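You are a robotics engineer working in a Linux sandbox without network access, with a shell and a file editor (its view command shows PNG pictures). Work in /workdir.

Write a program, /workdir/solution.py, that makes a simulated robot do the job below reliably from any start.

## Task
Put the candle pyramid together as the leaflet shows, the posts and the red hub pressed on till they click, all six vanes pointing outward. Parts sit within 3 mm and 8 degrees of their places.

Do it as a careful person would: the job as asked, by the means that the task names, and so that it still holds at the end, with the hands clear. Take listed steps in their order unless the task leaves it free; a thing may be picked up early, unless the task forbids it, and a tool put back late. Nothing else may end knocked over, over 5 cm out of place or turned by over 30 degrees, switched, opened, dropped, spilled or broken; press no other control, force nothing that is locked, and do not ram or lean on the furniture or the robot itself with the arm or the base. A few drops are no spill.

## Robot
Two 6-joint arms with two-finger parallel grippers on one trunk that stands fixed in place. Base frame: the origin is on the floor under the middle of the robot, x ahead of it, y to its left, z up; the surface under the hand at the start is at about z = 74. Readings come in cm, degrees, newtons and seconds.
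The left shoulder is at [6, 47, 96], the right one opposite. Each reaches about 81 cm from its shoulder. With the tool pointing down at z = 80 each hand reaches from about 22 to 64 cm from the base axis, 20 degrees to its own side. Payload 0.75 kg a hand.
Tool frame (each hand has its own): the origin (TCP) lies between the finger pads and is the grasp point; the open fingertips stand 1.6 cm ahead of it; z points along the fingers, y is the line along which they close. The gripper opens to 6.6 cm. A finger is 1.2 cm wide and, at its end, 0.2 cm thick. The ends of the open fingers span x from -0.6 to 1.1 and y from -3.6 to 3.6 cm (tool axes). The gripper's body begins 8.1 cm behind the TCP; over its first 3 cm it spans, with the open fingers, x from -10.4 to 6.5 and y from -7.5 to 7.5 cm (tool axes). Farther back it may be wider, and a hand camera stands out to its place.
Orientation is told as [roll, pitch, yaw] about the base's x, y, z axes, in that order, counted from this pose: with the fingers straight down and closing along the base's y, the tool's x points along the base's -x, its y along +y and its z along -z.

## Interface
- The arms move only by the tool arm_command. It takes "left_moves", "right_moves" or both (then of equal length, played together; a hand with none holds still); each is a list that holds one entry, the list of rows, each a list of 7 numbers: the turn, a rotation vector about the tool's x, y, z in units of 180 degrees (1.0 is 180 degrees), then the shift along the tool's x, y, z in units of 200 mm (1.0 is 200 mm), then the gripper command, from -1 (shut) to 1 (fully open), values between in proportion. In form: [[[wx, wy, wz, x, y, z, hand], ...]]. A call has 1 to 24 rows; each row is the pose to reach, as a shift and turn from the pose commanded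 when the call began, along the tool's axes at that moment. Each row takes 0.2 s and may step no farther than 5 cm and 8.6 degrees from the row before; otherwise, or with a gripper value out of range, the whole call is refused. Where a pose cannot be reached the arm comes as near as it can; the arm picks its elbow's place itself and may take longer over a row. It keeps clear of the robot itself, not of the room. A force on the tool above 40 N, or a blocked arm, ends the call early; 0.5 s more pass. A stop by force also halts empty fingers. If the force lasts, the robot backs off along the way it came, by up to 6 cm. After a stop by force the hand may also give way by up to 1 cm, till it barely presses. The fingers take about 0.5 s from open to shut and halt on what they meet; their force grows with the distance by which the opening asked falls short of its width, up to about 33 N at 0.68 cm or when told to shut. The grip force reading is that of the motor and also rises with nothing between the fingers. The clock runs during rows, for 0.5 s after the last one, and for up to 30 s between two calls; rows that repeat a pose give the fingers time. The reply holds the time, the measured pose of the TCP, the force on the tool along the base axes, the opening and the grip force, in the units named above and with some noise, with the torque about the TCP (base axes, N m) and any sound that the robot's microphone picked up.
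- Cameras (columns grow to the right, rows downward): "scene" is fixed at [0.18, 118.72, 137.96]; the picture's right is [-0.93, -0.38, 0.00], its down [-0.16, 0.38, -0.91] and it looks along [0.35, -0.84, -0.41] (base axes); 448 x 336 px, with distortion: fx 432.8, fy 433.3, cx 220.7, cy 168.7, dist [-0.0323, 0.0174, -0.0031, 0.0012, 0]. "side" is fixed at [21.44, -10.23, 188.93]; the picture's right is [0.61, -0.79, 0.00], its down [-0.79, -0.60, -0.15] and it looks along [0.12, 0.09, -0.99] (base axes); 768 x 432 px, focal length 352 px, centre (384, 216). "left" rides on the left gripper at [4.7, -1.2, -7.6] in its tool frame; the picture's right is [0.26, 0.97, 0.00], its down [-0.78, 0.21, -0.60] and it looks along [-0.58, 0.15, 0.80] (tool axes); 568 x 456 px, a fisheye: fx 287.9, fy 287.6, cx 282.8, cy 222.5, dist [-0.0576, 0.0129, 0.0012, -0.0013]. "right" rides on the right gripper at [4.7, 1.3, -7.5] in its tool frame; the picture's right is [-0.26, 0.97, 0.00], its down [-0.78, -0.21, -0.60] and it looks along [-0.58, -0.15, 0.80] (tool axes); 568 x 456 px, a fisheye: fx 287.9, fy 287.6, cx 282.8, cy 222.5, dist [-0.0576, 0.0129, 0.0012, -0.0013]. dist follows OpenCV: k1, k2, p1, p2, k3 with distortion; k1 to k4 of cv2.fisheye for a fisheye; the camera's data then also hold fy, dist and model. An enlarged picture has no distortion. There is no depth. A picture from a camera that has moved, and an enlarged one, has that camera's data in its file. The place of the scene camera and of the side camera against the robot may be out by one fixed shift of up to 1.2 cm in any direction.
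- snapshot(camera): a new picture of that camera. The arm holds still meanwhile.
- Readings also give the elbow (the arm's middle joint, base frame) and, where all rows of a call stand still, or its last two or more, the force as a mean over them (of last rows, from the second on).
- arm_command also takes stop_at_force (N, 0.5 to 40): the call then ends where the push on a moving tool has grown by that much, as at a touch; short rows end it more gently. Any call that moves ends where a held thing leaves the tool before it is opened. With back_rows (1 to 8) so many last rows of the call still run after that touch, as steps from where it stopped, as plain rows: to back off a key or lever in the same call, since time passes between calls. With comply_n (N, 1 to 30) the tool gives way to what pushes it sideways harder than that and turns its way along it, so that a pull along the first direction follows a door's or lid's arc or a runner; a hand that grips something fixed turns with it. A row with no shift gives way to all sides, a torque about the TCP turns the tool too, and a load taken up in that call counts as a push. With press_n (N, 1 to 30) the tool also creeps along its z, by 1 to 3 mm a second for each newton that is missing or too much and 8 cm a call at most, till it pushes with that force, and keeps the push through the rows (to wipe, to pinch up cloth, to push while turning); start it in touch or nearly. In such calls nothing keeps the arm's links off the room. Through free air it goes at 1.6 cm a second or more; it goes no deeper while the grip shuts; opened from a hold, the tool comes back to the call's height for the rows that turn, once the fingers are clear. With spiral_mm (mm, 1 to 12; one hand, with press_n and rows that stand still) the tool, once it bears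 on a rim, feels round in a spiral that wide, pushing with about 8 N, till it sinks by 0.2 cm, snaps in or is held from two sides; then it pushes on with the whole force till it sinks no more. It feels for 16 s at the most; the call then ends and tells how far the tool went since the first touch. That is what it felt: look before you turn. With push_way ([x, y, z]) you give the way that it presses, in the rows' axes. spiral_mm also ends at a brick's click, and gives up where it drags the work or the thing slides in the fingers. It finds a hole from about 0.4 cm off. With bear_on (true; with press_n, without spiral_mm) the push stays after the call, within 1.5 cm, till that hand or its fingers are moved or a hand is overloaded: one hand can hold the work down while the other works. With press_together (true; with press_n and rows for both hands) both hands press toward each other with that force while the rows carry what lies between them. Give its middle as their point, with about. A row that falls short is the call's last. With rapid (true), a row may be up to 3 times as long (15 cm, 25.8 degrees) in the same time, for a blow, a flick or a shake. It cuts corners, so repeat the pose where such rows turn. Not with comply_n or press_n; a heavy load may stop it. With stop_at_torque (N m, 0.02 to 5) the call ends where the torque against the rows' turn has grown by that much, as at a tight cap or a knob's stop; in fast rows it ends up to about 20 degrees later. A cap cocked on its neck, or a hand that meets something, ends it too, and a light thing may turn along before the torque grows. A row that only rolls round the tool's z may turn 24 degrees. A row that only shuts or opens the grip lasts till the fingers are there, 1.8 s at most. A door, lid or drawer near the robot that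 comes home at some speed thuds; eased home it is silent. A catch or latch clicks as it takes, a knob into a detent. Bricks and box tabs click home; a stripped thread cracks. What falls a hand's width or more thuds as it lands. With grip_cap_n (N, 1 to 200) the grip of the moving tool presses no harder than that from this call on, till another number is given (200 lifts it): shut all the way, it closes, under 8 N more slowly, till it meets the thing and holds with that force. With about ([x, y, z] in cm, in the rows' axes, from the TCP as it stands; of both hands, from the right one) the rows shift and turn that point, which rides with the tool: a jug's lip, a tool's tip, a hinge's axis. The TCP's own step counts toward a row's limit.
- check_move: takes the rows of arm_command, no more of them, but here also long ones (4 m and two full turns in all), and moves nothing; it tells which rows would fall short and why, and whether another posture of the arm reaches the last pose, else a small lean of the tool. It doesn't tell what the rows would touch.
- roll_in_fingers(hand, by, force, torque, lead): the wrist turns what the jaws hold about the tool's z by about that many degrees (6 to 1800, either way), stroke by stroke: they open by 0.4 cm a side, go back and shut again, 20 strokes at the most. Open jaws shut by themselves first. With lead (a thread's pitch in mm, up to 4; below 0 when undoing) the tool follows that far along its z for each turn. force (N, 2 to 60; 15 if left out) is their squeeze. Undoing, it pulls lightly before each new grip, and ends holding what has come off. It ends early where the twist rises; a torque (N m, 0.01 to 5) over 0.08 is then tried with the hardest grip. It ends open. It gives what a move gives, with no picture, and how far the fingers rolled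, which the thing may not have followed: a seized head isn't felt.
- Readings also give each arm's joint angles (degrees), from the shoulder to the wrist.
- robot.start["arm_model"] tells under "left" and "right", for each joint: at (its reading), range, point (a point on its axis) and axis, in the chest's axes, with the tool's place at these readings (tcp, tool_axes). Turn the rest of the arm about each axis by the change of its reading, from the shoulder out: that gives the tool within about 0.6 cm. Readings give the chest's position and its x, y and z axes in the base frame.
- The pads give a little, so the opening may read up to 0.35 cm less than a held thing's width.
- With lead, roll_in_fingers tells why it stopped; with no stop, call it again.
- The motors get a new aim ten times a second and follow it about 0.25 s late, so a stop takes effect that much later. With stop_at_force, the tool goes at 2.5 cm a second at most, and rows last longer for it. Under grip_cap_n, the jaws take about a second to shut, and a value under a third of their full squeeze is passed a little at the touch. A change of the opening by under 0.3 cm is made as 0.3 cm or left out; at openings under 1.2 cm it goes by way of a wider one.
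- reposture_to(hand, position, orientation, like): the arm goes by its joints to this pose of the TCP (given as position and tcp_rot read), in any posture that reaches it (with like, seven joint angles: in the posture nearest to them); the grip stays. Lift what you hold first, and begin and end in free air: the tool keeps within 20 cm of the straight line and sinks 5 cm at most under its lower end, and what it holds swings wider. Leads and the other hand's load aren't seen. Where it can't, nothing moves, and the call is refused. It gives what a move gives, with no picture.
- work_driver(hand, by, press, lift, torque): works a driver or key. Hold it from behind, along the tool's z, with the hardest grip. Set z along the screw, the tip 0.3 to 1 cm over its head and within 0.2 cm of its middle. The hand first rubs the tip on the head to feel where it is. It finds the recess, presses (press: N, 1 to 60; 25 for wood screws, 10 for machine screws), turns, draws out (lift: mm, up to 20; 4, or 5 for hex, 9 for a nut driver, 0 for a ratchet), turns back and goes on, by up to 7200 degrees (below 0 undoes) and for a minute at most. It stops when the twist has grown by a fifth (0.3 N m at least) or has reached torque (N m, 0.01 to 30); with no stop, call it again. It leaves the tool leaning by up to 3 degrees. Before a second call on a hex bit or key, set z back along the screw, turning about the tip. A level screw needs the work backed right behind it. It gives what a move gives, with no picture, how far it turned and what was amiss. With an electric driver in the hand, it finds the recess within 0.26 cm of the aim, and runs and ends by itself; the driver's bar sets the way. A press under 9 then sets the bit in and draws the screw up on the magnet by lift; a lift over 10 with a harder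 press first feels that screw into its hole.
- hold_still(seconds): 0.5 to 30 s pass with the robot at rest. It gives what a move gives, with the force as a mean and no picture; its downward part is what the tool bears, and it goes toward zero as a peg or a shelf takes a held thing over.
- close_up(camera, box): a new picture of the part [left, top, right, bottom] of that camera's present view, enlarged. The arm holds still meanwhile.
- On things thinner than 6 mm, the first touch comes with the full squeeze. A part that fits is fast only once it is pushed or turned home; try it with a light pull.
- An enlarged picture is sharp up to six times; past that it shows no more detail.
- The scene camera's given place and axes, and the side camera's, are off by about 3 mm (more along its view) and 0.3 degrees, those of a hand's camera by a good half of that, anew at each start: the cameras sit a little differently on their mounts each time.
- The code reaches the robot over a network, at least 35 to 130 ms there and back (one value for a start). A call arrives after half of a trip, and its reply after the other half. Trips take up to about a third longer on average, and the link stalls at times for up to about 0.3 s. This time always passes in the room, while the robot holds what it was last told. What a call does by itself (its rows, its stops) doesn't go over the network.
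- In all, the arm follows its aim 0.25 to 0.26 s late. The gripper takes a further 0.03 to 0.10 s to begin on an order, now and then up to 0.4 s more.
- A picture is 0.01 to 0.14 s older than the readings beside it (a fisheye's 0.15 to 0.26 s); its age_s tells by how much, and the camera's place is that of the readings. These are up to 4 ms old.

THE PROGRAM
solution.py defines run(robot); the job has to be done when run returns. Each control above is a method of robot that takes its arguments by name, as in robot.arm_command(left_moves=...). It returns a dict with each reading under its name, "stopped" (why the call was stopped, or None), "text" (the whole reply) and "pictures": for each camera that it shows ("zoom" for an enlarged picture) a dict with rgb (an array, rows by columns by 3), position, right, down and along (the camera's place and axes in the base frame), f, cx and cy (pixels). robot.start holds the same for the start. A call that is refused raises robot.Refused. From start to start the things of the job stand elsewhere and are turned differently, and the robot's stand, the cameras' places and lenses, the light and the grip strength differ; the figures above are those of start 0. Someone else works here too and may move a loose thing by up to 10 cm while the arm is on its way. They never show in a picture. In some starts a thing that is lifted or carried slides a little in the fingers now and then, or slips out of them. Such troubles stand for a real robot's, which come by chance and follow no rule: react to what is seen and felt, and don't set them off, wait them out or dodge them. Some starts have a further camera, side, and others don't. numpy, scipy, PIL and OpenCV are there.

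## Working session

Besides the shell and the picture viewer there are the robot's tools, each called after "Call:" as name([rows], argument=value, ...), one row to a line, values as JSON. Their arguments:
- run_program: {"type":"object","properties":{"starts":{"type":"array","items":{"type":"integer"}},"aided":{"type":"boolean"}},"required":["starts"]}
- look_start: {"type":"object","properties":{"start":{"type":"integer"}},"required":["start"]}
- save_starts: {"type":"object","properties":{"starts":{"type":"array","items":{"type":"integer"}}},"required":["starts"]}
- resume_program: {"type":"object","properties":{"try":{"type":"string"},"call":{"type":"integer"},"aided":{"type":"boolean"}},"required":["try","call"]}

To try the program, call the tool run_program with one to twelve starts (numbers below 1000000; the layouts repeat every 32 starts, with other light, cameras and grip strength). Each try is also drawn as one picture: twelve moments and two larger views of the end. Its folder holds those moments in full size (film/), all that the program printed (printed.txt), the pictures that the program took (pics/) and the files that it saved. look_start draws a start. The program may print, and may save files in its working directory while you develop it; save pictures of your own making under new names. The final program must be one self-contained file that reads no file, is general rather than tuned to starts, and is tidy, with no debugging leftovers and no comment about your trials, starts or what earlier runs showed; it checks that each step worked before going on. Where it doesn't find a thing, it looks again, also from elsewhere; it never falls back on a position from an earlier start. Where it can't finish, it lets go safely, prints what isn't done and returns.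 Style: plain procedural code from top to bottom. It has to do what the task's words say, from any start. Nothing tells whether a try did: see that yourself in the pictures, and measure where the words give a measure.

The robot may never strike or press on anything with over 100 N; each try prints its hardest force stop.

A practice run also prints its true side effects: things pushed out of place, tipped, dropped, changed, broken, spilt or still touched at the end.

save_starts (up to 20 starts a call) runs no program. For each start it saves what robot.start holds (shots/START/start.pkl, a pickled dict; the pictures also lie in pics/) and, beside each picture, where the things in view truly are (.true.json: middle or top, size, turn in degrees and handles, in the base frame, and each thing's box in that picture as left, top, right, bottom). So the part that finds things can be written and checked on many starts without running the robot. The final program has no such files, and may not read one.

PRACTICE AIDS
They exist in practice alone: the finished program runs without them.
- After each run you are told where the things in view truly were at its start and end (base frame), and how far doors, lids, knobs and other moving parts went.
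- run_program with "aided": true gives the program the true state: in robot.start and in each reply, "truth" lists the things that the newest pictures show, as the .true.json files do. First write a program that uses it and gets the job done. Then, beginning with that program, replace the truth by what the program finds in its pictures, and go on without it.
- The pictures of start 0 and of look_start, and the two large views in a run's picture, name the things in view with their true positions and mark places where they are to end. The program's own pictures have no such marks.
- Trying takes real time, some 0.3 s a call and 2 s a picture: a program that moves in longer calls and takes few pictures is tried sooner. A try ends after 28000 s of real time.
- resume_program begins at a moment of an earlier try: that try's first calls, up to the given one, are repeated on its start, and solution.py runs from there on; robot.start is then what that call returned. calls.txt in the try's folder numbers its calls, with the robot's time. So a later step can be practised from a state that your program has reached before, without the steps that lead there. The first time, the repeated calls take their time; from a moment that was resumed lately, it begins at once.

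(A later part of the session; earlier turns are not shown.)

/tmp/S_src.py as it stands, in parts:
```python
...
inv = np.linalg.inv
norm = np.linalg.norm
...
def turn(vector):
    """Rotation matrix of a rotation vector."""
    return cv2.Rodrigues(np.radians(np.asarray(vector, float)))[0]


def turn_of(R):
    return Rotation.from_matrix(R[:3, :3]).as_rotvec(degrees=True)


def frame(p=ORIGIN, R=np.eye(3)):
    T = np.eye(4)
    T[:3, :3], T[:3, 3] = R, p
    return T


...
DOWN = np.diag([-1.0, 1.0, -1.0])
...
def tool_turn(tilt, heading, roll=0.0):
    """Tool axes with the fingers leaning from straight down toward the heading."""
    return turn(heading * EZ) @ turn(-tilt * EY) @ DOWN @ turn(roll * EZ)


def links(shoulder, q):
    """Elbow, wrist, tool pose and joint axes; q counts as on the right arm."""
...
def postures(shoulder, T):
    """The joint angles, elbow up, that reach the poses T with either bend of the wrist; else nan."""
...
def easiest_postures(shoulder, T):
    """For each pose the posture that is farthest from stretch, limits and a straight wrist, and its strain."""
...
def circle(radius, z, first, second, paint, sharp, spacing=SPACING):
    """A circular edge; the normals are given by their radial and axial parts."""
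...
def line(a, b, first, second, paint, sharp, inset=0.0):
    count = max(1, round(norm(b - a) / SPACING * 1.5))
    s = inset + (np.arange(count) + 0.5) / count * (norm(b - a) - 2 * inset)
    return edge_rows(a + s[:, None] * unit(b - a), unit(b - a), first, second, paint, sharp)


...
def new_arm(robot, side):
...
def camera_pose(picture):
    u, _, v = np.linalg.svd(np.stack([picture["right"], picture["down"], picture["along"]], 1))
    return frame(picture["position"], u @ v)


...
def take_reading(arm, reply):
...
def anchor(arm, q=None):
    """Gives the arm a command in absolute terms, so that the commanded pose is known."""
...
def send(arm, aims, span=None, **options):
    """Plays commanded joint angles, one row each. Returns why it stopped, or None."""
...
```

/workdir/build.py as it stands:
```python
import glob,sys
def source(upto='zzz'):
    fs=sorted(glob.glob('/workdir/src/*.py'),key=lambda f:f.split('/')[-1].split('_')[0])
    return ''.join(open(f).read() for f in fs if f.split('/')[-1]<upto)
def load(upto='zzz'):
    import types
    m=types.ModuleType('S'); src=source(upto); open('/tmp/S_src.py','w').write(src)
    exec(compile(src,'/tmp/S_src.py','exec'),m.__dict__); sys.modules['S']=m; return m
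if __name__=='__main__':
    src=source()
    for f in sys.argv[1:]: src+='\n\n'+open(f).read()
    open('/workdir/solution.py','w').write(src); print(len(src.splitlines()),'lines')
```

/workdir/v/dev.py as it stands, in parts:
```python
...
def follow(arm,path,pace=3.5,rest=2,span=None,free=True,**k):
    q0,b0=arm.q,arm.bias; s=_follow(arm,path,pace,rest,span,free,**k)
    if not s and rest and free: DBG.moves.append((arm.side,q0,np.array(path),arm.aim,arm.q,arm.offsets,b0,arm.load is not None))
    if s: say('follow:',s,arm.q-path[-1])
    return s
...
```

View /workdir/start0/pics/000_scene.png

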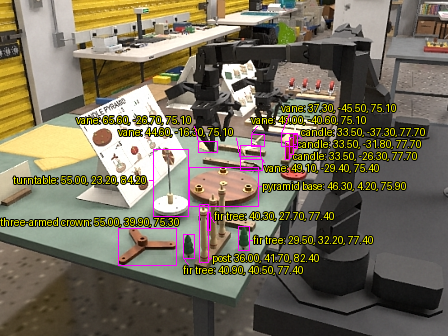

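View /workdir/start0/pics/000_side.png

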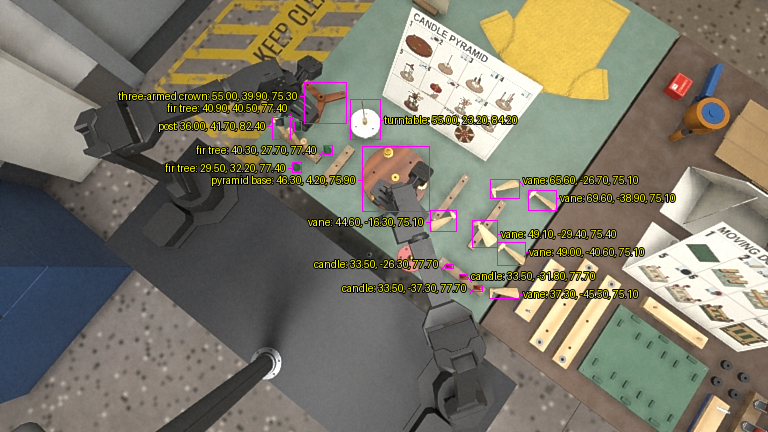

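```bash
cd /workdir && cat runs/016_start0/printed.txt; ls runs/015_start1 | head; tail -30 runs/015_start1/printed.txt; cat v/exp7.py | head -40
```

```text
rep mean [ 0.07 -0.28 -0.74 -0.25  0.33  1.24  0.45 -2.3  -0.44] std [0.01 0.02 0.05 0.03 0.06 0.09 0.07 0.07 0.07]
rows0 mean [ 0.04 -0.29 -0.88 -0.28  0.43  1.3   0.45 -2.29 -0.39] std [0.02 0.02 0.09 0.02 0.03 0.15 0.04 0.14 0.07]
rows5 mean [ 0.04 -0.31 -0.93 -0.28  0.49  1.29  0.42 -2.3  -0.34] std [0.02 0.03 0.11 0.01 0.03 0.18 0.02 0.14 0.02]
slow mean [ 0.05 -0.33 -0.93 -0.3   0.53  1.23  0.45 -2.27 -0.33] std [0.03 0.03 0.06 0.02 0.04 0.15 0.06 0.06 0.06]
force mean [ 0.03 -0.33 -1.02 -0.33  0.55  1.37  0.52 -2.39 -0.38] std [0.03 0.03 0.11 0.02 0.03 0.21 0.01 0.16 0.02]
[ 0.09 -0.14  0.15 -0.02  0.02 -0.12 -0.07 -0.4   0.03] 136.5
[ 0.1  -0.1   0.12  0.03 -0.01 -0.02 -0.1  -0.48  0.09] 139.3
[ 0.08 -0.11  0.1   0.   -0.02  0.03 -0.08 -0.52  0.05] 142.2
[ 0.13 -0.14  0.14  0.02  0.03 -0.08 -0.08 -0.56  0.07] 145.0
[ 0.11 -0.1   0.11  0.04  0.   -0.03 -0.11 -0.49  0.1 ] 147.9
[ 0.13 -0.13  0.14 -0.02  0.02 -0.07  0.09 -0.55 -0.08] 150.7
[ 0.13 -0.11  0.1  -0.   -0.05  0.14  0.09 -0.8  -0.07] 153.6
[ 0.11 -0.12  0.11 -0.03  0.04 -0.07  0.08 -0.46 -0.08] 156.4
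time_s: 156.4
left_position: [46.09, 9.64, 102.64]
left_tcp_rot: [0.3, -35.4, -40.3]
left_force: [1.2, -1.2, 2.0]
left_mean force: [0.07, -0.44, 0.51]
left_ft_torque: [0.11, 0.08, 0.04]
left_opening: 6.6
left_grasp_force: 0.0
left_joint angles: [43.8, 15.1, 0.0, 83.4, -3.2, 46.2, 5.0]
left_elbow: [15.8, 37.6, 123.38]
right_position: [34.88, -3.96, 95.52]
right_tcp_rot: [-1.0, 0.6, 0.2]
right_force: [0.3, 0.6, 0.0]
right_mean force: [0.12, 0.09, -0.2]
right_ft_torque: [-0.02, 0.0, -0.01]
right_opening: 6.6
right_grasp_force: 0.0
right_joint angles: [56.1, 35.5, 0.0, 57.3, 0.0, 88.4, 55.8]
right_elbow: [18.4, -28.51, 116.99]
left joints allow a turn about the tool's z of: [180.0, -170.0]
chest position: [0.01, 0.03, 96.0]
chest axes: [[1.0, 0.0, 0.0], [0.0, 1.0, 0.0], [0.0, 0.0, 1.0]]
calls.txt
film
film.png
pics
printed.txt
small.pkl
solution.py
np.set_printoptions(precision=2,suppress=True,linewidth=170)
def run(robot):
    import pickle
    L,R=new_arm(robot,'left'),new_arm(robot,'right'); log=[]
    tun,_=pickle.load(open('/workdir/v/cal.pkl','rb'))[0]
    for k,a in enumerate((L,R)): a.offsets=tun[12*k:12*k+6]; a.mount=nudged(a.given_mount,tun[12*k+6:12*k+12],a.given_mount[:3,3]); take_reading(a,robot.start); anchor(a)
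    def go(a,T,**k):
        q=min(postures(a.shoulder,T),key=lambda q:abs(q[3])); s=follow(a,[q],rest=2,**k)
        if s: print(s)
    def shot(a,name,pts=None,m=18):
        v=look(a,pts,m); v.maps={}; v.arm=None; v.rgb=v.rgb.astype(np.uint8); log.append((name,a.side,v,{b.side:(b.pose,b.opening,b.q) for b in (L,R)}))
    go(R,frame([30,-52,106],tool_turn(0,0)))
    for a in (R,L):
        go(a,frame([42,-18 if a is R else 18,104],tool_turn(10,40 if a is R else -40)))
        for span in (6.6,4.5,3,2,1,0):
            set_fingers(a,span,5); shot(a,'own',apply(a.pose,[[0,0,-3]]),165); shot(a,'tips',apply(a.pose,[[0,3.6,1.6],[0,-3.6,1.6],[0,0,-1]]),25)
        set_fingers(a,6.6,4)
        if a is R: go(R,frame([30,-52,106],tool_turn(0,0)))
    for roll in (-135,-90,-45,0,45,90,135):
        go(L,frame([44,-8,93],tool_turn(88,-55,roll)))
        c=apply(L.pose,[0,0,-5]); Rt=tool_turn(8,35); cam=frame(R=Rt)@R.mount
        if roll==-135: go(R,frame(c-26*cam[:3,2]-cam[:3,3],Rt))
        shot(R,'whole',apply(L.pose,[[0,0,3],[0,0,-22],[0,8,-10],[0,-8,-10],[-11,0,-12]]),15); shot(R,'fingers',apply(L.pose,[[0,4,2],[0,-4,2],[0,5,-9],[0,-5,-9],[4,0,-8],[-4,0,-8]]),8)
    pickle.dump(log,open('/workdir/v/log7.pkl','wb'))
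```

```bash
cd /workdir && sed -n '/^def run/,$p' runs/015_start1/solution.py; cat > v/t2.py <<'E'
from devv import *
for r in ('015_start1',):
    log=pickle.load(open(f'runs/{r}/small.pkl','rb')); print(len(log),log[0])
E
./py v/t2.py; cat py
```

```text
def run(robot):
    rng=np.random.default_rng(1); log=[]
    for side,sg in (('left',1),('right',-1)):
        a=new_arm(robot,side); anchor(a)
        for p,t,h in (([46,10*sg,103],35,-40*sg),([36,30*sg,102],10,-20*sg)):
            follow(a,[easiest_postures(a.shoulder,frame(p,tool_turn(t,h)))[0]]); base=a.aim
            for i in range(36):
                d=rng.normal(0,0.7,6)*(rng.random(6)<0.6)-0.2*(a.aim-base)*(i%3!=2)
                if i%3==2: d[:3]=0
                n=int(rng.choice([1,4])); a0,q0=a.aim,a.q
                send(a,[a0+d*(k+1)/n for k in range(n)]+[a0+d]*2); q1=a.q; q2=q1
                if i%4==0: send(a,[a.aim]*5); q2=a.q
                log.append((side,a0,q0,a.aim,q1,q2,n,a.joints))
        follow(a,[easiest_postures(a.shoulder,frame([28,50*sg,107],tool_turn(0,0)))[0]])
    _pk.dump(log,open('small.pkl','wb'))
144 ('left', array([-43.76,  14.18,  82.37,   2.85,  46.91,  -4.64]), array([-43.62,  14.33,  83.71,   2.99,  47.25,  -5.33]), array([-43.76,  14.76,  82.6 ,   1.94,  46.91,  -4.33]), array([-43.68,  15.01,  83.58,   2.12,  46.85,  -4.56]), array([-43.66,  15.05,  83.52,   2.03,  46.87,  -4.4 ]), 4, array([-43.7,  15.1,  83.5,   2. ,  46.9,  -4.4]))
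#!/bin/bash
cd /workdir; OMP_NUM_THREADS=1 OPENBLAS_NUM_THREADS=1 PYTHONPATH=$PYTHONPATH:/workdir:/workdir/v exec python3 "$@"
```

```bash
cd /workdir && cat > v/t2.py <<'E'
from devv import *
log=pickle.load(open('runs/015_start1/small.pkl','rb'))
W,H=1500,200; im=np.full((H*6,W,3),255,np.uint8)
seg=log[:72]
for j in range(6):
    for half in (0,1):
        s=seg[36*half:36*half+36]
        a=np.array([l[3][j] for l in s]); q=np.array([l[4][j] for l in s]); q2=np.array([l[5][j] for l in s]); m=a.mean(); off=(q-a).mean()
        X=lambda i:int(20+half*750+i*20); Y=lambda v:int(H*j+H/2-(v-m)*45)
        for i in range(36):
            if i: cv2.line(im,(X(i-1),Y(a[i-1])),(X(i),Y(a[i])),(255,0,0),1); cv2.line(im,(X(i-1),Y(q2[i-1]-off)),(X(i),Y(q[i]-off)),(0,0,255),1)
            cv2.circle(im,(X(i),Y(q2[i]-off)),2,(0,128,0),-1)
    cv2.line(im,(0,H*j),(W,H*j),(0,0,0),1)
cv2.imwrite('v/a.png',im)
E
./py v/t2.py
```

```text
(no output)
```

View /workdir/v/a.png

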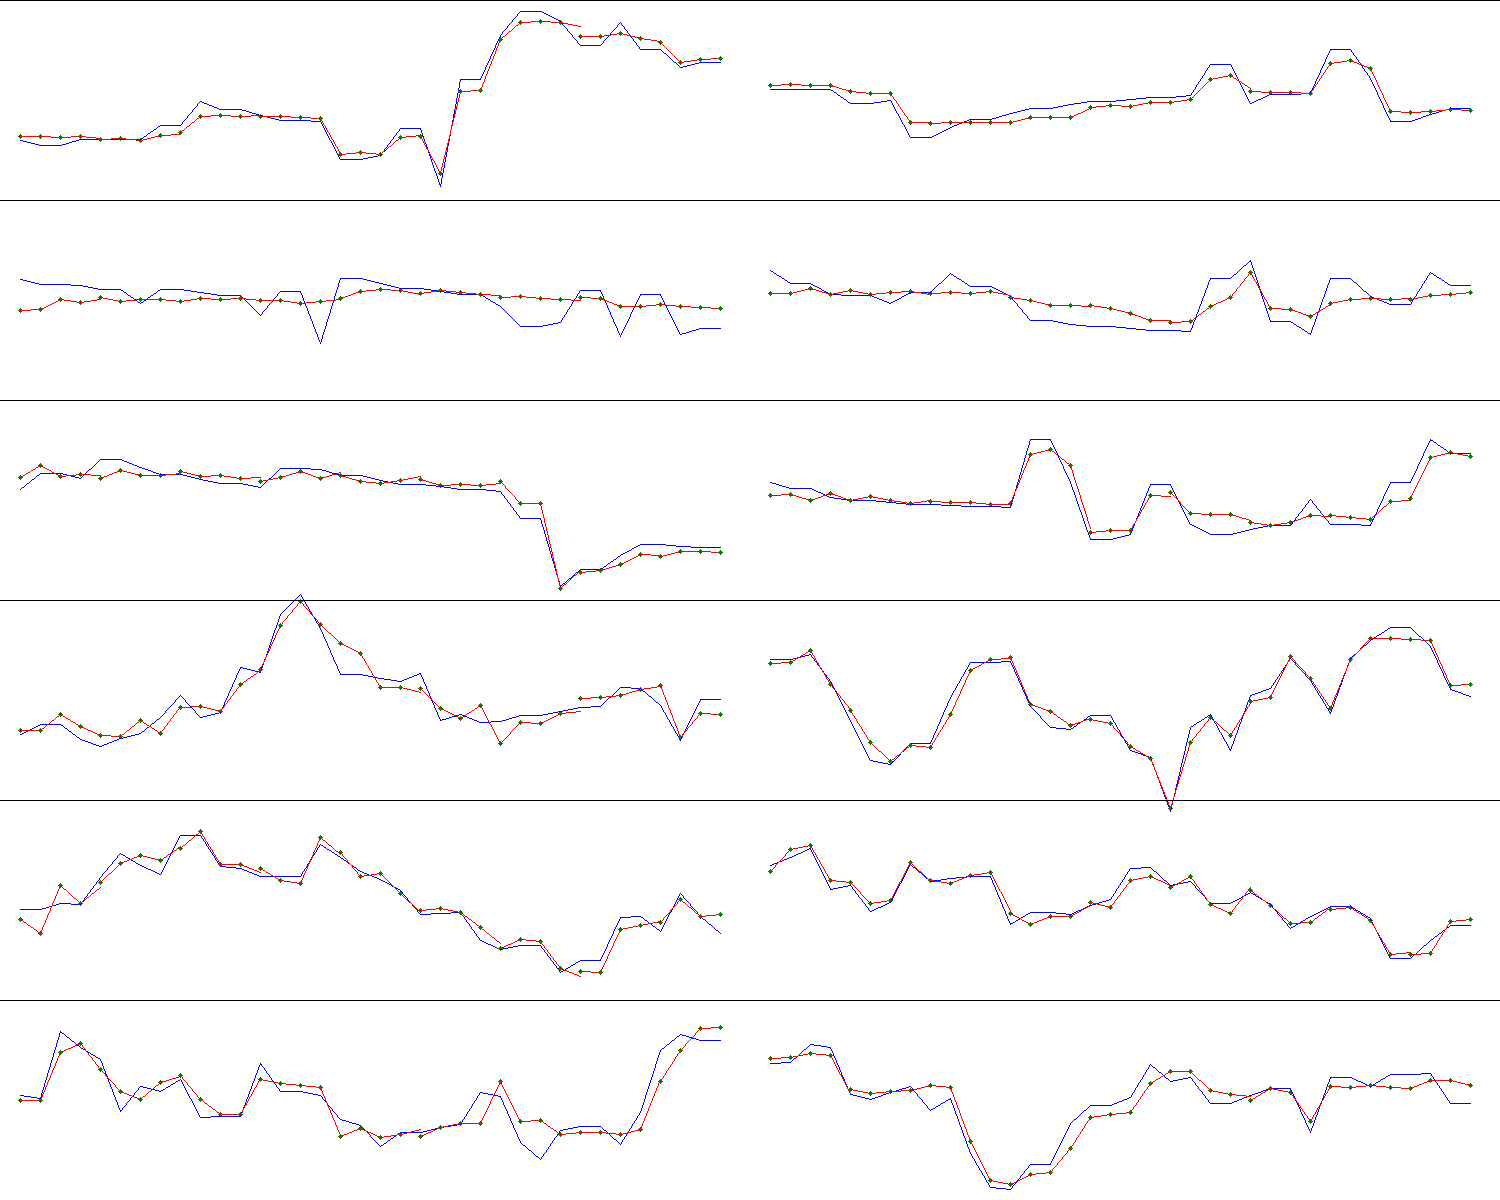

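```bash
cd /workdir && cat > v/run10.py <<'E'
def run(robot):
    a=new_arm(robot,'left'); anchor(a); T0=frame([46,10,98],tool_turn(20,-40)); q0=easiest_postures(a.shoulder,T0)[0]
    follow(a,[q0]); base=a.aim; log=[]
    def shot(tag):
        r=robot.close_up(camera='left',box=[200,80,360,240]); p=r['pictures']['zoom']
        g=cv2.cvtColor(p['rgb'],cv2.COLOR_RGB2GRAY).astype(np.float32); C=camera_pose(p)
        if not log: log.append((g,C,a.read))
        s=np.array(cv2.phaseCorrelate(log[0][0],g)[0])/p['f']*57.3
        print(tag,a.joints,'pos',a.read[:3,3]-log[0][2][:3,3],'rot',turn_of(inv(log[0][1])@a.read@inv(log[0][2])@log[0][1]),'cam',turn_of(inv(log[0][1])@C),C[:3,3]-log[0][1][:3,3],'img',s)
    for i in range(5): take_reading(a,robot.hold_still(seconds=0.5)); shot('hold')
    for i in range(5): send(a,[a.aim]*2); shot('rows')
    for i in range(8): send(a,[base+[0,0,0,0,0,0.001*(i+1)]]*3); shot('tiny')
    for i in range(8): send(a,[base+[0,0,0,0,0,0.3*(i+1)]]*3); shot('roll')
    print(a.reply['text']); print({k:v for k,v in a.reply.items() if k.startswith('left')})
E
python3 build.py v/dev.py v/run10.py
```

```text
1191 lines
```

Call:
run_program(starts=[0])

```text
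start 0: the program ran to its end; ended at 36 s after 54 calls; force stops 0; side effects: none; picture: runs/017_start0/film.png
truly, at the start (base frame, cm): pyramid base middle [46.3, 4.2, 75.9], turned -7.0 degrees; turntable middle [55.0, 23.2, 84.2], turned -90.0 degrees; fir tree middle [29.5, 32.2, 77.4], turned 118.0 degrees; candle middle [33.5, -26.3, 77.7], turned -90.0 degrees; fir tree middle [40.9, 40.5, 77.4], turned -98.0 degrees; candle middle [33.5, -31.8, 77.7], turned -90.0 degrees; fir tree middle [40.3, 27.7, 77.4], turned 133.0 degrees; candle middle [33.5, -37.3, 77.7], turned -90.0 degrees; three-armed crown middle [55.0, 39.9, 75.3], turned -38.0 degrees; vane middle [49.1, -29.4, 75.4], turned -108.0 degrees; vane middle [44.6, -16.3, 75.1], turned 153.0 degrees; vane middle [49.0, -40.6, 75.1], turned -92.0 degrees; vane middle [37.3, -45.5, 75.1], turned -57.0 degrees; vane middle [65.6, -26.7, 75.1], turned -35.0 degrees; vane middle [69.6, -38.9, 75.1], turned -92.0 degrees; post middle [36.0, 41.7, 82.4], turned -90.0 degrees
truly, at the end (base frame, cm): pyramid base middle [46.3, 4.2, 75.9], turned -7.0 degrees; turntable middle [55.0, 23.2, 84.2], turned -90.0 degrees; fir tree middle [29.5, 32.2, 77.4], turned 118.0 degrees; candle middle [33.5, -26.3, 77.7], turned -90.0 degrees; fir tree middle [40.9, 40.5, 77.4], turned -98.0 degrees; candle middle [33.5, -31.8, 77.7], turned -90.0 degrees; fir tree middle [40.3, 27.7, 77.4], turned 133.0 degrees; candle middle [33.5, -37.3, 77.7], turned -90.0 degrees; three-armed crown middle [55.0, 39.9, 75.3], turned -38.0 degrees; vane middle [49.1, -29.4, 75.4], turned -108.0 degrees; vane middle [44.6, -16.3, 75.1], turned 153.0 degrees; vane middle [49.0, -40.6, 75.1], turned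 -92.0 degrees; vane middle [37.3, -45.5, 75.1], turned -57.0 degrees; vane middle [65.6, -26.7, 75.1], turned -35.0 degrees; vane middle [69.6, -38.9, 75.1], turned -92.0 degrees; post middle [36.0, 41.7, 82.4], turned -90.0 degrees
7] rot [-0.31 -0.07  0.07] cam [-0.25 -0.11  0.07] [ 0.1  -0.13  0.02] img [ 0.23 -0.4 ]
roll [-43.3  24.7  73.    1.4  62.3  -3.5] pos [ 0.18 -0.08  0.05] rot [-0.27  0.02  0.37] cam [-0.24  0.    0.39] [ 0.13 -0.06  0.01] img [-0.01 -0.35]
roll [-43.3  24.7  73.    1.4  62.5  -3.5] pos [ 0.14 -0.05  0.04] rot [-0.08  0.06  0.4 ] cam [-0.08  0.05  0.45] [ 0.13 -0.05  0.04] img [-0.03 -0.17]
roll [-43.3  24.7  72.9   1.4  62.3  -3. ] pos [ 0.2  -0.12  0.07] rot [-0.37 -0.34  0.8 ] cam [-0.34 -0.34  0.81] [ 0.17 -0.06  0.05] img [ 0.32 -0.48]
roll [-43.3  24.7  72.9   1.4  62.3  -2.9] pos [ 0.2  -0.13  0.08] rot [-0.36 -0.42  0.86] cam [-0.35 -0.37  0.85] [ 0.17 -0.07  0.05] img [ 0.35 -0.5 ]
roll [-43.3  24.7  72.8   1.6  62.6  -2.5] pos [ 0.17 -0.05  0.09] rot [-0.13 -0.46  1.41] cam [-0.15 -0.55  1.42] [0.19 0.01 0.06] img [0.01 0.02]
roll [-43.3  24.7  72.8   1.6  62.6  -2.5] pos [ 0.17 -0.08  0.12] rot [-0.22 -0.57  1.45] cam [-0.17 -0.57  1.44] [ 0.19 -0.01  0.07] img [0.   0.01]
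roll [-43.3  24.9  72.7   1.3  62.5  -1.5] pos [ 0.18 -0.18  0.08] rot [-0.15 -1.23  1.9 ] cam [-0.14 -1.27  1.95] [ 0.23 -0.03  0.02] img [ 0.01 -0.01]
roll [-43.3  24.9  72.7   1.3  62.5  -1.5] pos [ 0.19 -0.2   0.08] rot [-0.24 -1.33  1.93] cam [-0.17 -1.28  1.96] [ 0.24 -0.04  0.03] img [ 0.   -0.01]
time_s: 36.2
left_position: [46.0, 9.82, 98.02]
left_tcp_rot: [0.8, -20.1, -42.4]
left_force: [-4.9, 4.7, -0.5]
left_mean force: [-4.42, 4.09, -0.92]
left_ft_torque: [0.06, 0.11, 0.05]
left_opening: 6.6
left_grasp_force: 0.0
left_joint angles: [43.3, 24.9, 0.0, 72.7, -1.3, 62.5, 1.5]
left_elbow: [19.09, 34.6, 120.71]
right_position: [34.9, -4.01, 95.43]
right_tcp_rot: [-1.1, 0.7, 0.3]
right_force: [0.7, 0.8, -0.8]
right_mean force: [0.18, 1.03, 0.07]
right_ft_torque: [-0.02, 0.0, 0.03]
right_opening: 6.6
right_grasp_force: 0.0
right_joint angles: [56.1, 35.5, 0.0, 57.4, 0.0, 88.3, 55.8]
right_elbow: [18.4, -28.51, 116.89]
left joints allow a turn about the tool's z of: [170.0, -170.0]
chest position: [0.01, 0.03, 96.0]
chest axes: [[1.0, 0.0, 0.0], [0.0, 1.0, 0.0], [0.0, 0.0, 1.0]]
{'left_position': [46.0, 9.82, 98.02], 'left_tcp_rot': [0.8, -20.1, -42.4], 'left_force': [-4.9, 4.7, -0.5], 'left_mean force': [-4.42, 4.09, -0.92], 'left_ft_torque': [0.06, 0.11, 0.05], 'left_opening': 6.6, 'left_grasp_force': 0.0, 'left_joint angles': [43.3, 24.9, 0.0, 72.7, -1.3, 62.5, 1.5], 'left_elbow': [19.09, 34.6, 120.71], "left joints allow a turn about the tool's z of": [170.0, -170.0]}
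```

```bash
cd /workdir && head -27 runs/017_start0/printed.txt
```

```text
hold [-43.2  24.4  73.5   1.1  62.3  -3.6] pos [0. 0. 0.] rot [ 0.  0. -0.] cam [ 0. -0. -0.] [0. 0. 0.] img [0. 0.]
hold [-43.3  24.5  73.4   1.1  62.3  -3.6] pos [ 0.01 -0.01  0.02] rot [-0.1  -0.02 -0.02] cam [-0.03 -0.01  0.  ] [ 0.01 -0.01  0.01] img [ 0.02 -0.06]
hold [-43.3  24.5  73.4   1.1  62.2  -3.6] pos [ 0.02 -0.03  0.03] rot [-0.1  -0.02 -0.02] cam [-0.06 -0.02  0.  ] [ 0.02 -0.02  0.01] img [ 0.05 -0.1 ]
hold [-43.3  24.5  73.3   1.1  62.2  -3.6] pos [ 0.02 -0.05  0.04] rot [-0.1  -0.02 -0.02] cam [-0.09 -0.03  0.01] [ 0.03 -0.03  0.02] img [ 0.06 -0.14]
hold [-43.3  24.5  73.3   1.1  62.2  -3.6] pos [ 0.03 -0.06  0.05] rot [-0.1  -0.02 -0.02] cam [-0.11 -0.04  0.03] [ 0.04 -0.06  0.04] img [ 0.08 -0.23]
rows [-43.3  24.5  73.3   1.1  62.2  -3.6] pos [ 0.04 -0.07  0.06] rot [-0.19 -0.04 -0.03] cam [-0.13 -0.05  0.03] [ 0.04 -0.07  0.04] img [ 0.08 -0.25]
rows [-43.3  24.5  73.2   1.1  62.2  -3.6] pos [ 0.05 -0.08  0.06] rot [-0.19 -0.04 -0.03] cam [-0.15 -0.05  0.03] [ 0.05 -0.08  0.04] img [ 0.1  -0.27]
rows [-43.3  24.5  73.2   1.1  62.2  -3.6] pos [ 0.06 -0.09  0.07] rot [-0.19 -0.04 -0.03] cam [-0.16 -0.06  0.04] [ 0.06 -0.09  0.05] img [ 0.1  -0.29]
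rows [-43.3  24.6  73.2   1.1  62.2  -3.6] pos [ 0.06 -0.1   0.07] rot [-0.19 -0.04 -0.03] cam [-0.18 -0.07  0.04] [ 0.06 -0.09  0.05] img [ 0.1  -0.29]
rows [-43.3  24.6  73.2   1.1  62.2  -3.6] pos [ 0.08 -0.11  0.07] rot [-0.19 -0.04 -0.03] cam [-0.19 -0.07  0.04] [ 0.07 -0.1   0.05] img [ 0.13 -0.34]
tiny [-43.3  24.6  73.1   1.1  62.2  -3.6] pos [ 0.09 -0.12  0.07] rot [-0.18 -0.12  0.03] cam [-0.2  -0.08  0.05] [ 0.08 -0.11  0.05] img [ 0.13 -0.34]
tiny [-43.3  24.6  73.1   1.1  62.2  -3.6] pos [ 0.09 -0.12  0.08] rot [-0.18 -0.12  0.03] cam [-0.21 -0.09  0.05] [ 0.08 -0.11  0.05] img [ 0.17 -0.37]
tiny [-43.3  24.6  73.1   1.1  62.2  -3.6] pos [ 0.1  -0.13  0.08] rot [-0.18 -0.12  0.03] cam [-0.22 -0.09  0.04] [ 0.08 -0.1   0.03] img [ 0.18 -0.37]
tiny [-43.3  24.6  73.1   1.1  62.2  -3.6] pos [ 0.11 -0.14  0.08] rot [-0.28 -0.15  0.01] cam [-0.23 -0.09  0.05] [ 0.08 -0.11  0.03] img [ 0.19 -0.39]
tiny [-43.3  24.6  73.1   1.1  62.2  -3.6] pos [ 0.11 -0.15  0.08] rot [-0.31 -0.07  0.07] cam [-0.23 -0.1   0.05] [ 0.09 -0.11  0.03] img [ 0.2 -0.4]
tiny [-43.3  24.6  73.1   1.1  62.2  -3.6] pos [ 0.11 -0.15  0.07] rot [-0.31 -0.07  0.07] cam [-0.24 -0.1   0.06] [ 0.09 -0.12  0.02] img [ 0.21 -0.4 ]
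tiny [-43.3  24.7  73.    1.1  62.2  -3.6] pos [ 0.12 -0.16  0.07] rot [-0.31 -0.07  0.07] cam [-0.24 -0.11  0.06] [ 0.09 -0.12  0.02] img [ 0.22 -0.4 ]
tiny [-43.3  24.7  73.    1.1  62.2  -3.6] pos [ 0.12 -0.16  0.07] rot [-0.31 -0.07  0.07] cam [-0.25 -0.11  0.07] [ 0.1  -0.13  0.02] img [ 0.23 -0.4 ]
roll [-43.3  24.7  73.    1.4  62.3  -3.5] pos [ 0.18 -0.08  0.05] rot [-0.27  0.02  0.37] cam [-0.24  0.    0.39] [ 0.13 -0.06  0.01] img [-0.01 -0.35]
roll [-43.3  24.7  73.    1.4  62.5  -3.5] pos [ 0.14 -0.05  0.04] rot [-0.08  0.06  0.4 ] cam [-0.08  0.05  0.45] [ 0.13 -0.05  0.04] img [-0.03 -0.17]
roll [-43.3  24.7  72.9   1.4  62.3  -3. ] pos [ 0.2  -0.12  0.07] rot [-0.37 -0.34  0.8 ] cam [-0.34 -0.34  0.81] [ 0.17 -0.06  0.05] img [ 0.32 -0.48]
roll [-43.3  24.7  72.9   1.4  62.3  -2.9] pos [ 0.2  -0.13  0.08] rot [-0.36 -0.42  0.86] cam [-0.35 -0.37  0.85] [ 0.17 -0.07  0.05] img [ 0.35 -0.5 ]
roll [-43.3  24.7  72.8   1.6  62.6  -2.5] pos [ 0.17 -0.05  0.09] rot [-0.13 -0.46  1.41] cam [-0.15 -0.55  1.42] [0.19 0.01 0.06] img [0.01 0.02]
roll [-43.3  24.7  72.8   1.6  62.6  -2.5] pos [ 0.17 -0.08  0.12] rot [-0.22 -0.57  1.45] cam [-0.17 -0.57  1.44] [ 0.19 -0.01  0.07] img [0.   0.01]
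roll [-43.3  24.9  72.7   1.3  62.5  -1.5] pos [ 0.18 -0.18  0.08] rot [-0.15 -1.23  1.9 ] cam [-0.14 -1.27  1.95] [ 0.23 -0.03  0.02] img [ 0.01 -0.01]
roll [-43.3  24.9  72.7   1.3  62.5  -1.5] pos [ 0.19 -0.2   0.08] rot [-0.24 -1.33  1.93] cam [-0.17 -1.28  1.96] [ 0.24 -0.04  0.03] img [ 0.   -0.01]
time_s: 36.2
```

```bash
cd /workdir && cat > v/t2.py <<'E'
from devv import *
log=pickle.load(open('runs/015_start1/small.pkl','rb'))+pickle.load(open('runs/015_start2/small.pkl','rb'))
st=[pickle.load(open(f'shots/{n}/start.pkl','rb')) for n in (1,2)]
rows=[]
for i,l in enumerate(log):
    s=st[i//144]; sh=np.array(s['arm_model'][l[0]]['point'][1])+s['chest position']
    rows.append((sh,l[3],l[4]-l[3]))
res=np.array([r[2] for r in rows]).reshape(-1,36,6); res=(res-res.mean(1,keepdims=True)).reshape(-1,6); print(res.std(0))
def test(name,f):
    P=[]
    for sh,a,_ in rows:
        T=links(sh,a)[2]; U=f(T); q=min([q for q in postures(sh,U) if np.isfinite(q[0])],key=lambda q:abs(q-a).max()); P.append(q-a)
    P=np.array(P); c=[np.corrcoef(P[:,j],res[:,j])[0,1] for j in range(6)]
    print(name,np.array(c),P.std(0))
for st_ in (0.25,0.5,0.573,0.703,1.0):
    for conv,M in (('D',DOWN),('I',np.eye(3))):
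        def f(T):
            e=Rotation.from_matrix(T[:3,:3]@M).as_euler('xyz',degrees=True); return frame(T[:3,3],Rotation.from_euler('xyz',np.round(e/st_)*st_,degrees=True).as_matrix()@M)
        test('euler %s %s'%(conv,st_),f)
        def f(T):
            e=Rotation.from_matrix(T[:3,:3]@M).as_rotvec(degrees=True); return frame(T[:3,3],turn(np.round(e/st_)*st_)@M)
        test('rotvec %s %s'%(conv,st_),f)
for d in (0.01,0.005):
    test('quat',lambda T:frame(T[:3,3],Rotation.from_quat(np.round(Rotation.from_matrix(T[:3,:3]).as_quat()/d)*d).as_matrix()))
    def f(T):
        u,_,v=np.linalg.svd(np.round(T[:3,:3]/d)*d); return frame(T[:3,3],u@v)
    test('mat',f)
for d in (0.1,0.2,0.25,0.5): test('pos %s'%d,lambda T:frame(np.round(T[:3,3]/d)*d,T[:3,:3]))
E
./py v/t2.py
```

```text
[0.21 0.36 0.27 0.21 0.2  0.29]
euler D 0.25 [-0.07  0.05 -0.02 -0.    0.11 -0.01] [0.04 0.04 0.07 0.12 0.1  0.15]
rotvec D 0.25 [ 0.06 -0.01  0.01 -0.12 -0.09 -0.1 ] [0.04 0.04 0.07 0.1  0.1  0.11]
euler I 0.25 [-0.07  0.05 -0.02 -0.    0.11 -0.01] [0.04 0.04 0.07 0.12 0.1  0.15]
rotvec I 0.25 [ 0.05  0.03  0.07 -0.03 -0.05 -0.07] [0.03 0.04 0.06 0.09 0.09 0.09]
euler D 0.5 [ 0.04 -0.13 -0.01 -0.15 -0.   -0.11] [0.09 0.08 0.14 0.22 0.21 0.26]
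rotvec D 0.5 [-0.08  0.02  0.08  0.01  0.04 -0.  ] [0.08 0.08 0.14 0.21 0.21 0.24]
euler I 0.5 [ 0.04 -0.13 -0.01 -0.15 -0.   -0.11] [0.09 0.08 0.14 0.22 0.21 0.26]
rotvec I 0.5 [-0.03  0.01 -0.08  0.14 -0.05  0.02] [0.06 0.08 0.14 0.16 0.2  0.18]
euler D 0.573 [ 0.05 -0.09  0.04  0.04 -0.08  0.04] [0.1  0.09 0.16 0.26 0.23 0.32]
rotvec D 0.573 [ 0.05  0.    0.11 -0.04  0.14 -0.05] [0.09 0.09 0.15 0.24 0.23 0.27]
euler I 0.573 [-0.05 -0.08  0.04  0.07 -0.07  0.05] [0.1  0.09 0.16 0.28 0.23 0.33]
rotvec I 0.573 [-0.11 -0.13  0.1   0.07 -0.02 -0.  ] [0.07 0.09 0.16 0.21 0.23 0.23]
euler D 0.703 [-0.01 -0.    0.07  0.07 -0.03  0.05] [0.12 0.12 0.2  0.31 0.29 0.37]
rotvec D 0.703 [ 0.   -0.13 -0.02 -0.06 -0.03 -0.02] [0.11 0.11 0.19 0.27 0.27 0.3 ]
euler I 0.703 [-0.    0.    0.07  0.08 -0.04  0.04] [0.11 0.12 0.2  0.3  0.29 0.35]
rotvec I 0.703 [-0.03 -0.07 -0.07 -0.06 -0.04 -0.17] [0.09 0.11 0.19 0.25 0.27 0.26]
euler D 1.0 [-0.09  0.14  0.05 -0.04  0.12 -0.  ] [0.17 0.15 0.26 0.47 0.38 0.59]
rotvec D 1.0 [ 0.19  0.08  0.04  0.07 -0.07 -0.02] [0.16 0.16 0.27 0.43 0.4  0.5 ]
euler I 1.0 [-0.09  0.14  0.05 -0.04  0.12 -0.  ] [0.17 0.15 0.26 0.47 0.38 0.59]
rotvec I 1.0 [-0.02  0.    0.02  0.02  0.02 -0.11] [0.11 0.16 0.27 0.29 0.39 0.33]
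quat [ 0.02  0.08 -0.1   0.02 -0.05  0.03] [0.18 0.19 0.33 0.46 0.49 0.49]
mat [ 0.05 -0.1   0.07  0.04 -0.1   0.1 ] [0.07 0.07 0.12 0.17 0.17 0.19]
quat [ 0.01 -0.08 -0.08 -0.    0.01  0.02] [0.09 0.09 0.16 0.27 0.23 0.3 ]
mat [ 0.01  0.13 -0.07 -0.04  0.09 -0.08] [0.03 0.03 0.06 0.09 0.08 0.1 ]
pos 0.1 [-0.03  0.06  0.06  0.02  0.01 -0.09] [0.05 0.05 0.08 0.02 0.06 0.05]
pos 0.2 [-0.11 -0.01  0.05 -0.13  0.03 -0.12] [0.1  0.11 0.15 0.05 0.1  0.12]
pos 0.25 [ 0.08  0.09  0.03 -0.08  0.06 -0.07] [0.11 0.14 0.2  0.06 0.14 0.13]
pos 0.5 [-0.08 -0.02  0.15  0.12  0.07 -0.06] [0.23 0.27 0.42 0.11 0.3  0.27]
```

```bash
cd /workdir && cat > v/run10.py <<'E'
def run(robot):
    a=new_arm(robot,'left'); anchor(a); T0=frame([46,10,98],tool_turn(20,-40)); q0=easiest_postures(a.shoulder,T0)[0]
    follow(a,[q0]); log=[]
    for j,step,n in ((5,0.08,40),(4,0.06,40),(0,0.03,40)):
        for i in range(n):
            send(a,[a.aim+np.eye(6)[j]*step]*3)
            log.append((j,a.aim,a.q,a.joints,a.read,a.reply['left_mean force'],a.reply['left_ft_torque']))
    _pk.dump((a.shoulder,log),open('scan.pkl','wb'))
E
python3 build.py v/dev.py v/run10.py
```

```text
1185 lines
```

Call:
run_program(starts=[0])

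```text
start 0: the program ran to its end; ended at 149 s after 122 calls; force stops 0; side effects: none; picture: runs/018_start0/film.png
truly, at the start (base frame, cm): pyramid base middle [46.3, 4.2, 75.9], turned -7.0 degrees; turntable middle [55.0, 23.2, 84.2], turned -90.0 degrees; fir tree middle [29.5, 32.2, 77.4], turned 118.0 degrees; candle middle [33.5, -26.3, 77.7], turned -90.0 degrees; fir tree middle [40.9, 40.5, 77.4], turned -98.0 degrees; candle middle [33.5, -31.8, 77.7], turned -90.0 degrees; fir tree middle [40.3, 27.7, 77.4], turned 133.0 degrees; candle middle [33.5, -37.3, 77.7], turned -90.0 degrees; three-armed crown middle [55.0, 39.9, 75.3], turned -38.0 degrees; vane middle [49.1, -29.4, 75.4], turned -108.0 degrees; vane middle [44.6, -16.3, 75.1], turned 153.0 degrees; vane middle [49.0, -40.6, 75.1], turned -92.0 degrees; vane middle [37.3, -45.5, 75.1], turned -57.0 degrees; vane middle [65.6, -26.7, 75.1], turned -35.0 degrees; vane middle [69.6, -38.9, 75.1], turned -92.0 degrees; post middle [36.0, 41.7, 82.4], turned -90.0 degrees
truly, at the end (base frame, cm): pyramid base middle [46.3, 4.2, 75.9], turned -7.0 degrees; turntable middle [55.0, 23.2, 84.2], turned -90.0 degrees; fir tree middle [29.5, 32.2, 77.4], turned 118.0 degrees; candle middle [33.5, -26.3, 77.7], turned -90.0 degrees; fir tree middle [40.9, 40.5, 77.4], turned -98.0 degrees; candle middle [33.5, -31.8, 77.7], turned -90.0 degrees; fir tree middle [40.3, 27.7, 77.4], turned 133.0 degrees; candle middle [33.5, -37.3, 77.7], turned -90.0 degrees; three-armed crown middle [55.0, 39.9, 75.3], turned -38.0 degrees; vane middle [49.1, -29.4, 75.4], turned -108.0 degrees; vane middle [44.6, -16.3, 75.1], turned 153.0 degrees; vane middle [49.0, -40.6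, 75.1], turned -92.0 degrees; vane middle [37.3, -45.5, 75.1], turned -57.0 degrees; vane middle [65.6, -26.7, 75.1], turned -35.0 degrees; vane middle [69.6, -38.9, 75.1], turned -92.0 degrees; post middle [36.0, 41.7, 82.4], turned -90.0 degrees
```

```bash
cd /workdir && cat > v/t2.py <<'E'
from devv import *
sh,log=pickle.load(open('runs/018_start0/scan.pkl','rb'))
W,H=1260,150; im=np.full((H*6,W,3),255,np.uint8)
for j in range(6):
    d=np.array([l[2][j]-l[1][j] for l in log]); m=np.median(d)
    X=lambda i:int(20+i*10); Y=lambda v:int(H*j+H/2-(v-m)*100)
    for i in range(len(d)):
        if i: cv2.line(im,(X(i-1),Y(d[i-1])),(X(i),Y(d[i])),(0,0,255),1)
        cv2.circle(im,(X(i),Y(d[i])),2,(0,128,0),-1)
    cv2.line(im,(0,H*j),(W,H*j),(0,0,0),1)
for k in (40,80): cv2.line(im,(X(k)-5,0),(X(k)-5,900),(0,0,0),1)
cv2.imwrite('v/a.png',im)
E
./py v/t2.py
```

```text
(no output)
```

View /workdir/v/a.png

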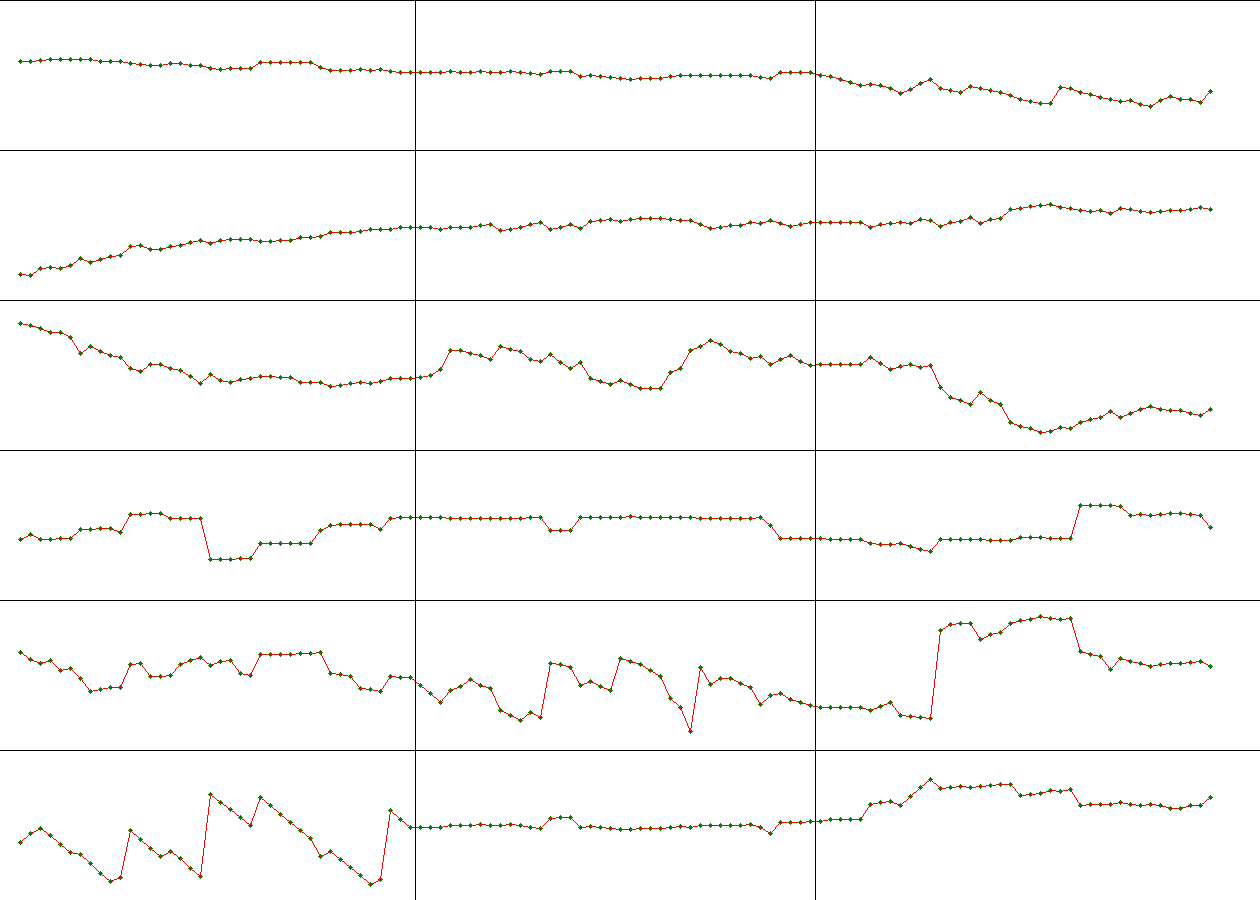

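```bash
cd /workdir && cat > v/t2.py <<'E'
from devv import *
sh,log=pickle.load(open('runs/018_start0/scan.pkl','rb'))
for i in range(1,120):
    a,b=log[i-1],log[i]; D=b[4]@inv(a[4]); w=turn_of(D); dp=b[4][:3,3]-a[4][:3,3]
    C=links(sh,b[1])[2]
    if norm(w)>0.16 or norm(dp)>0.06: print(i,b[0],'dq',b[2]-a[2],'w',w,'dp',dp,'cmd',C[:3,3],Rotation.from_matrix(C[:3,:3]@DOWN).as_euler('xyz',degrees=True))
E
./py v/t2.py
```

```text
1 5 dq [ 0.   -0.01 -0.01  0.04 -0.07  0.17] w [ 0.01 -0.14 -0.17] dp [ 0.03 -0.01  0.03] cmd [46.16  9.57 99.13] [  0.12 -21.67 -40.55]
6 5 dq [-0.    0.07 -0.16  0.09 -0.11  0.05] w [-0.06 -0.21 -0.07] dp [ 0.09 -0.05  0.05] cmd [46.16  9.57 99.13] [  0.27 -21.67 -40.98]
11 5 dq [-0.03  0.09 -0.11  0.18  0.22  0.55] w [ 0.41 -0.09 -0.56] dp [ 0.    0.04 -0.04] cmd [46.16  9.57 99.13] [  0.43 -21.66 -41.41]
19 5 dq [-0.04 -0.03  0.09 -0.41 -0.08  0.9 ] w [-0.07  0.06 -0.83] dp [-0.12 -0.11 -0.02] cmd [46.16  9.57 99.13] [  0.69 -21.66 -42.1 ]
24 5 dq [ 0.06 -0.02  0.01  0.15  0.21  0.37] w [ 0.34 -0.04 -0.3 ] dp [ 0.02  0.13 -0.01] cmd [46.16  9.57 99.13] [  0.85 -21.65 -42.53]
31 5 dq [-0.03  0.04 -0.04  0.05 -0.2   0.13] w [-0.07 -0.21 -0.17] dp [ 0.05 -0.07  0.01] cmd [46.16  9.57 99.13] [  1.07 -21.64 -43.13]
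37 5 dq [-0.03 -0.    0.04  0.11  0.15  0.77] w [ 0.41 -0.11 -0.76] dp [-0.04  0.05 -0.04] cmd [46.16  9.57 99.13] [  1.26 -21.63 -43.65]
43 4 dq [ 0.01  0.03  0.19 -0.01  0.18  0.02] w [0.28 0.29 0.  ] dp [-0.09  0.1  -0.17] cmd [46.1   9.62 99.1 ] [  1.32 -21.39 -43.82]
53 4 dq [ 0.03 -0.07  0.07 -0.13  0.6   0.1 ] w [ 0.35  0.5  -0.03] dp [-0.17  0.15 -0.05] cmd [45.96  9.76 99.02] [  1.32 -20.79 -43.8 ]
60 4 dq [-0.01 -0.02  0.04  0.    0.38 -0.  ] w [ 0.28  0.29 -0.  ] dp [-0.11  0.09 -0.05] cmd [45.86  9.85 98.97] [  1.32 -20.37 -43.79]
65 4 dq [ 0.02 -0.01  0.16 -0.   -0.16  0.01] w [-0.  0.  0.] dp [ 0.    0.02 -0.08] cmd [45.79  9.92 98.94] [  1.32 -20.07 -43.78]
67 4 dq [ 0.   -0.    0.18  0.   -0.18 -0.  ] w [-0.  0.  0.] dp [-0.01  0.01 -0.09] cmd [45.76  9.95 98.92] [  1.32 -19.95 -43.78]
68 4 dq [-0.   -0.03  0.04 -0.01  0.69  0.02] w [0.48 0.51 0.  ] dp [-0.18  0.17 -0.07] cmd [45.75  9.96 98.92] [  1.32 -19.89 -43.78]
89 0 dq [ 0.08 -0.01  0.02 -0.03 -0.01  0.08] w [ 0. -0.  0.] dp [0.04 0.05 0.  ] cmd [45.79 10.32 98.84] [  1.31 -19.23 -43.46]
90 0 dq [ 0.08  0.04 -0.03 -0.03 -0.02  0.09] w [ 0. -0.  0.] dp [ 0.06  0.04 -0.02] cmd [45.81 10.34 98.84] [  1.31 -19.23 -43.43]
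91 0 dq [ 0.08 -0.01  0.02 -0.03 -0.01  0.08] w [ 0. -0.  0.] dp [0.04 0.05 0.  ] cmd [45.83 10.36 98.84] [  1.31 -19.23 -43.4 ]
92 0 dq [-0.06 -0.06 -0.22  0.13  0.88 -0.09] w [0.48 0.37 0.03] dp [-0.16  0.13  0.1 ] cmd [45.84 10.38 98.84] [  1.31 -19.23 -43.37]
95 0 dq [ 0.09  0.04 -0.05  0.    0.01 -0.01] w [0.  0.  0.1] dp [ 0.07  0.05 -0.01] cmd [45.9  10.45 98.84] [  1.31 -19.23 -43.28]
104 0 dq [ 0.19 -0.03  0.05  0.   -0.02 -0.01] w [0.  0.  0.2] dp [0.11 0.14 0.  ] cmd [46.07 10.63 98.84] [  1.31 -19.23 -43.01]
106 0 dq [-0.01 -0.02  0.06  0.34 -0.34 -0.16] w [ 0.   -0.41  0.09] dp [0.13 0.01 0.02] cmd [46.11 10.68 98.84] [  1.31 -19.23 -42.95]
114 0 dq [ 0.09  0.01 -0.03  0.    0.02 -0.01] w [-0.  -0.   0.1] dp [0.06 0.06 0.01] cmd [46.26 10.84 98.84] [  1.31 -19.23 -42.71]
115 0 dq [ 0.07  0.01 -0.01  0.01  0.01 -0.03] w [-0.  -0.   0.1] dp [0.05 0.05 0.  ] cmd [46.28 10.87 98.84] [  1.31 -19.23 -42.68]
119 0 dq [ 0.13 -0.02  0.06 -0.12 -0.05  0.08] w [-0.07  0.06  0.07] dp [ 0.05  0.07 -0.02] cmd [46.36 10.95 98.84] [  1.31 -19.23 -42.56]
```

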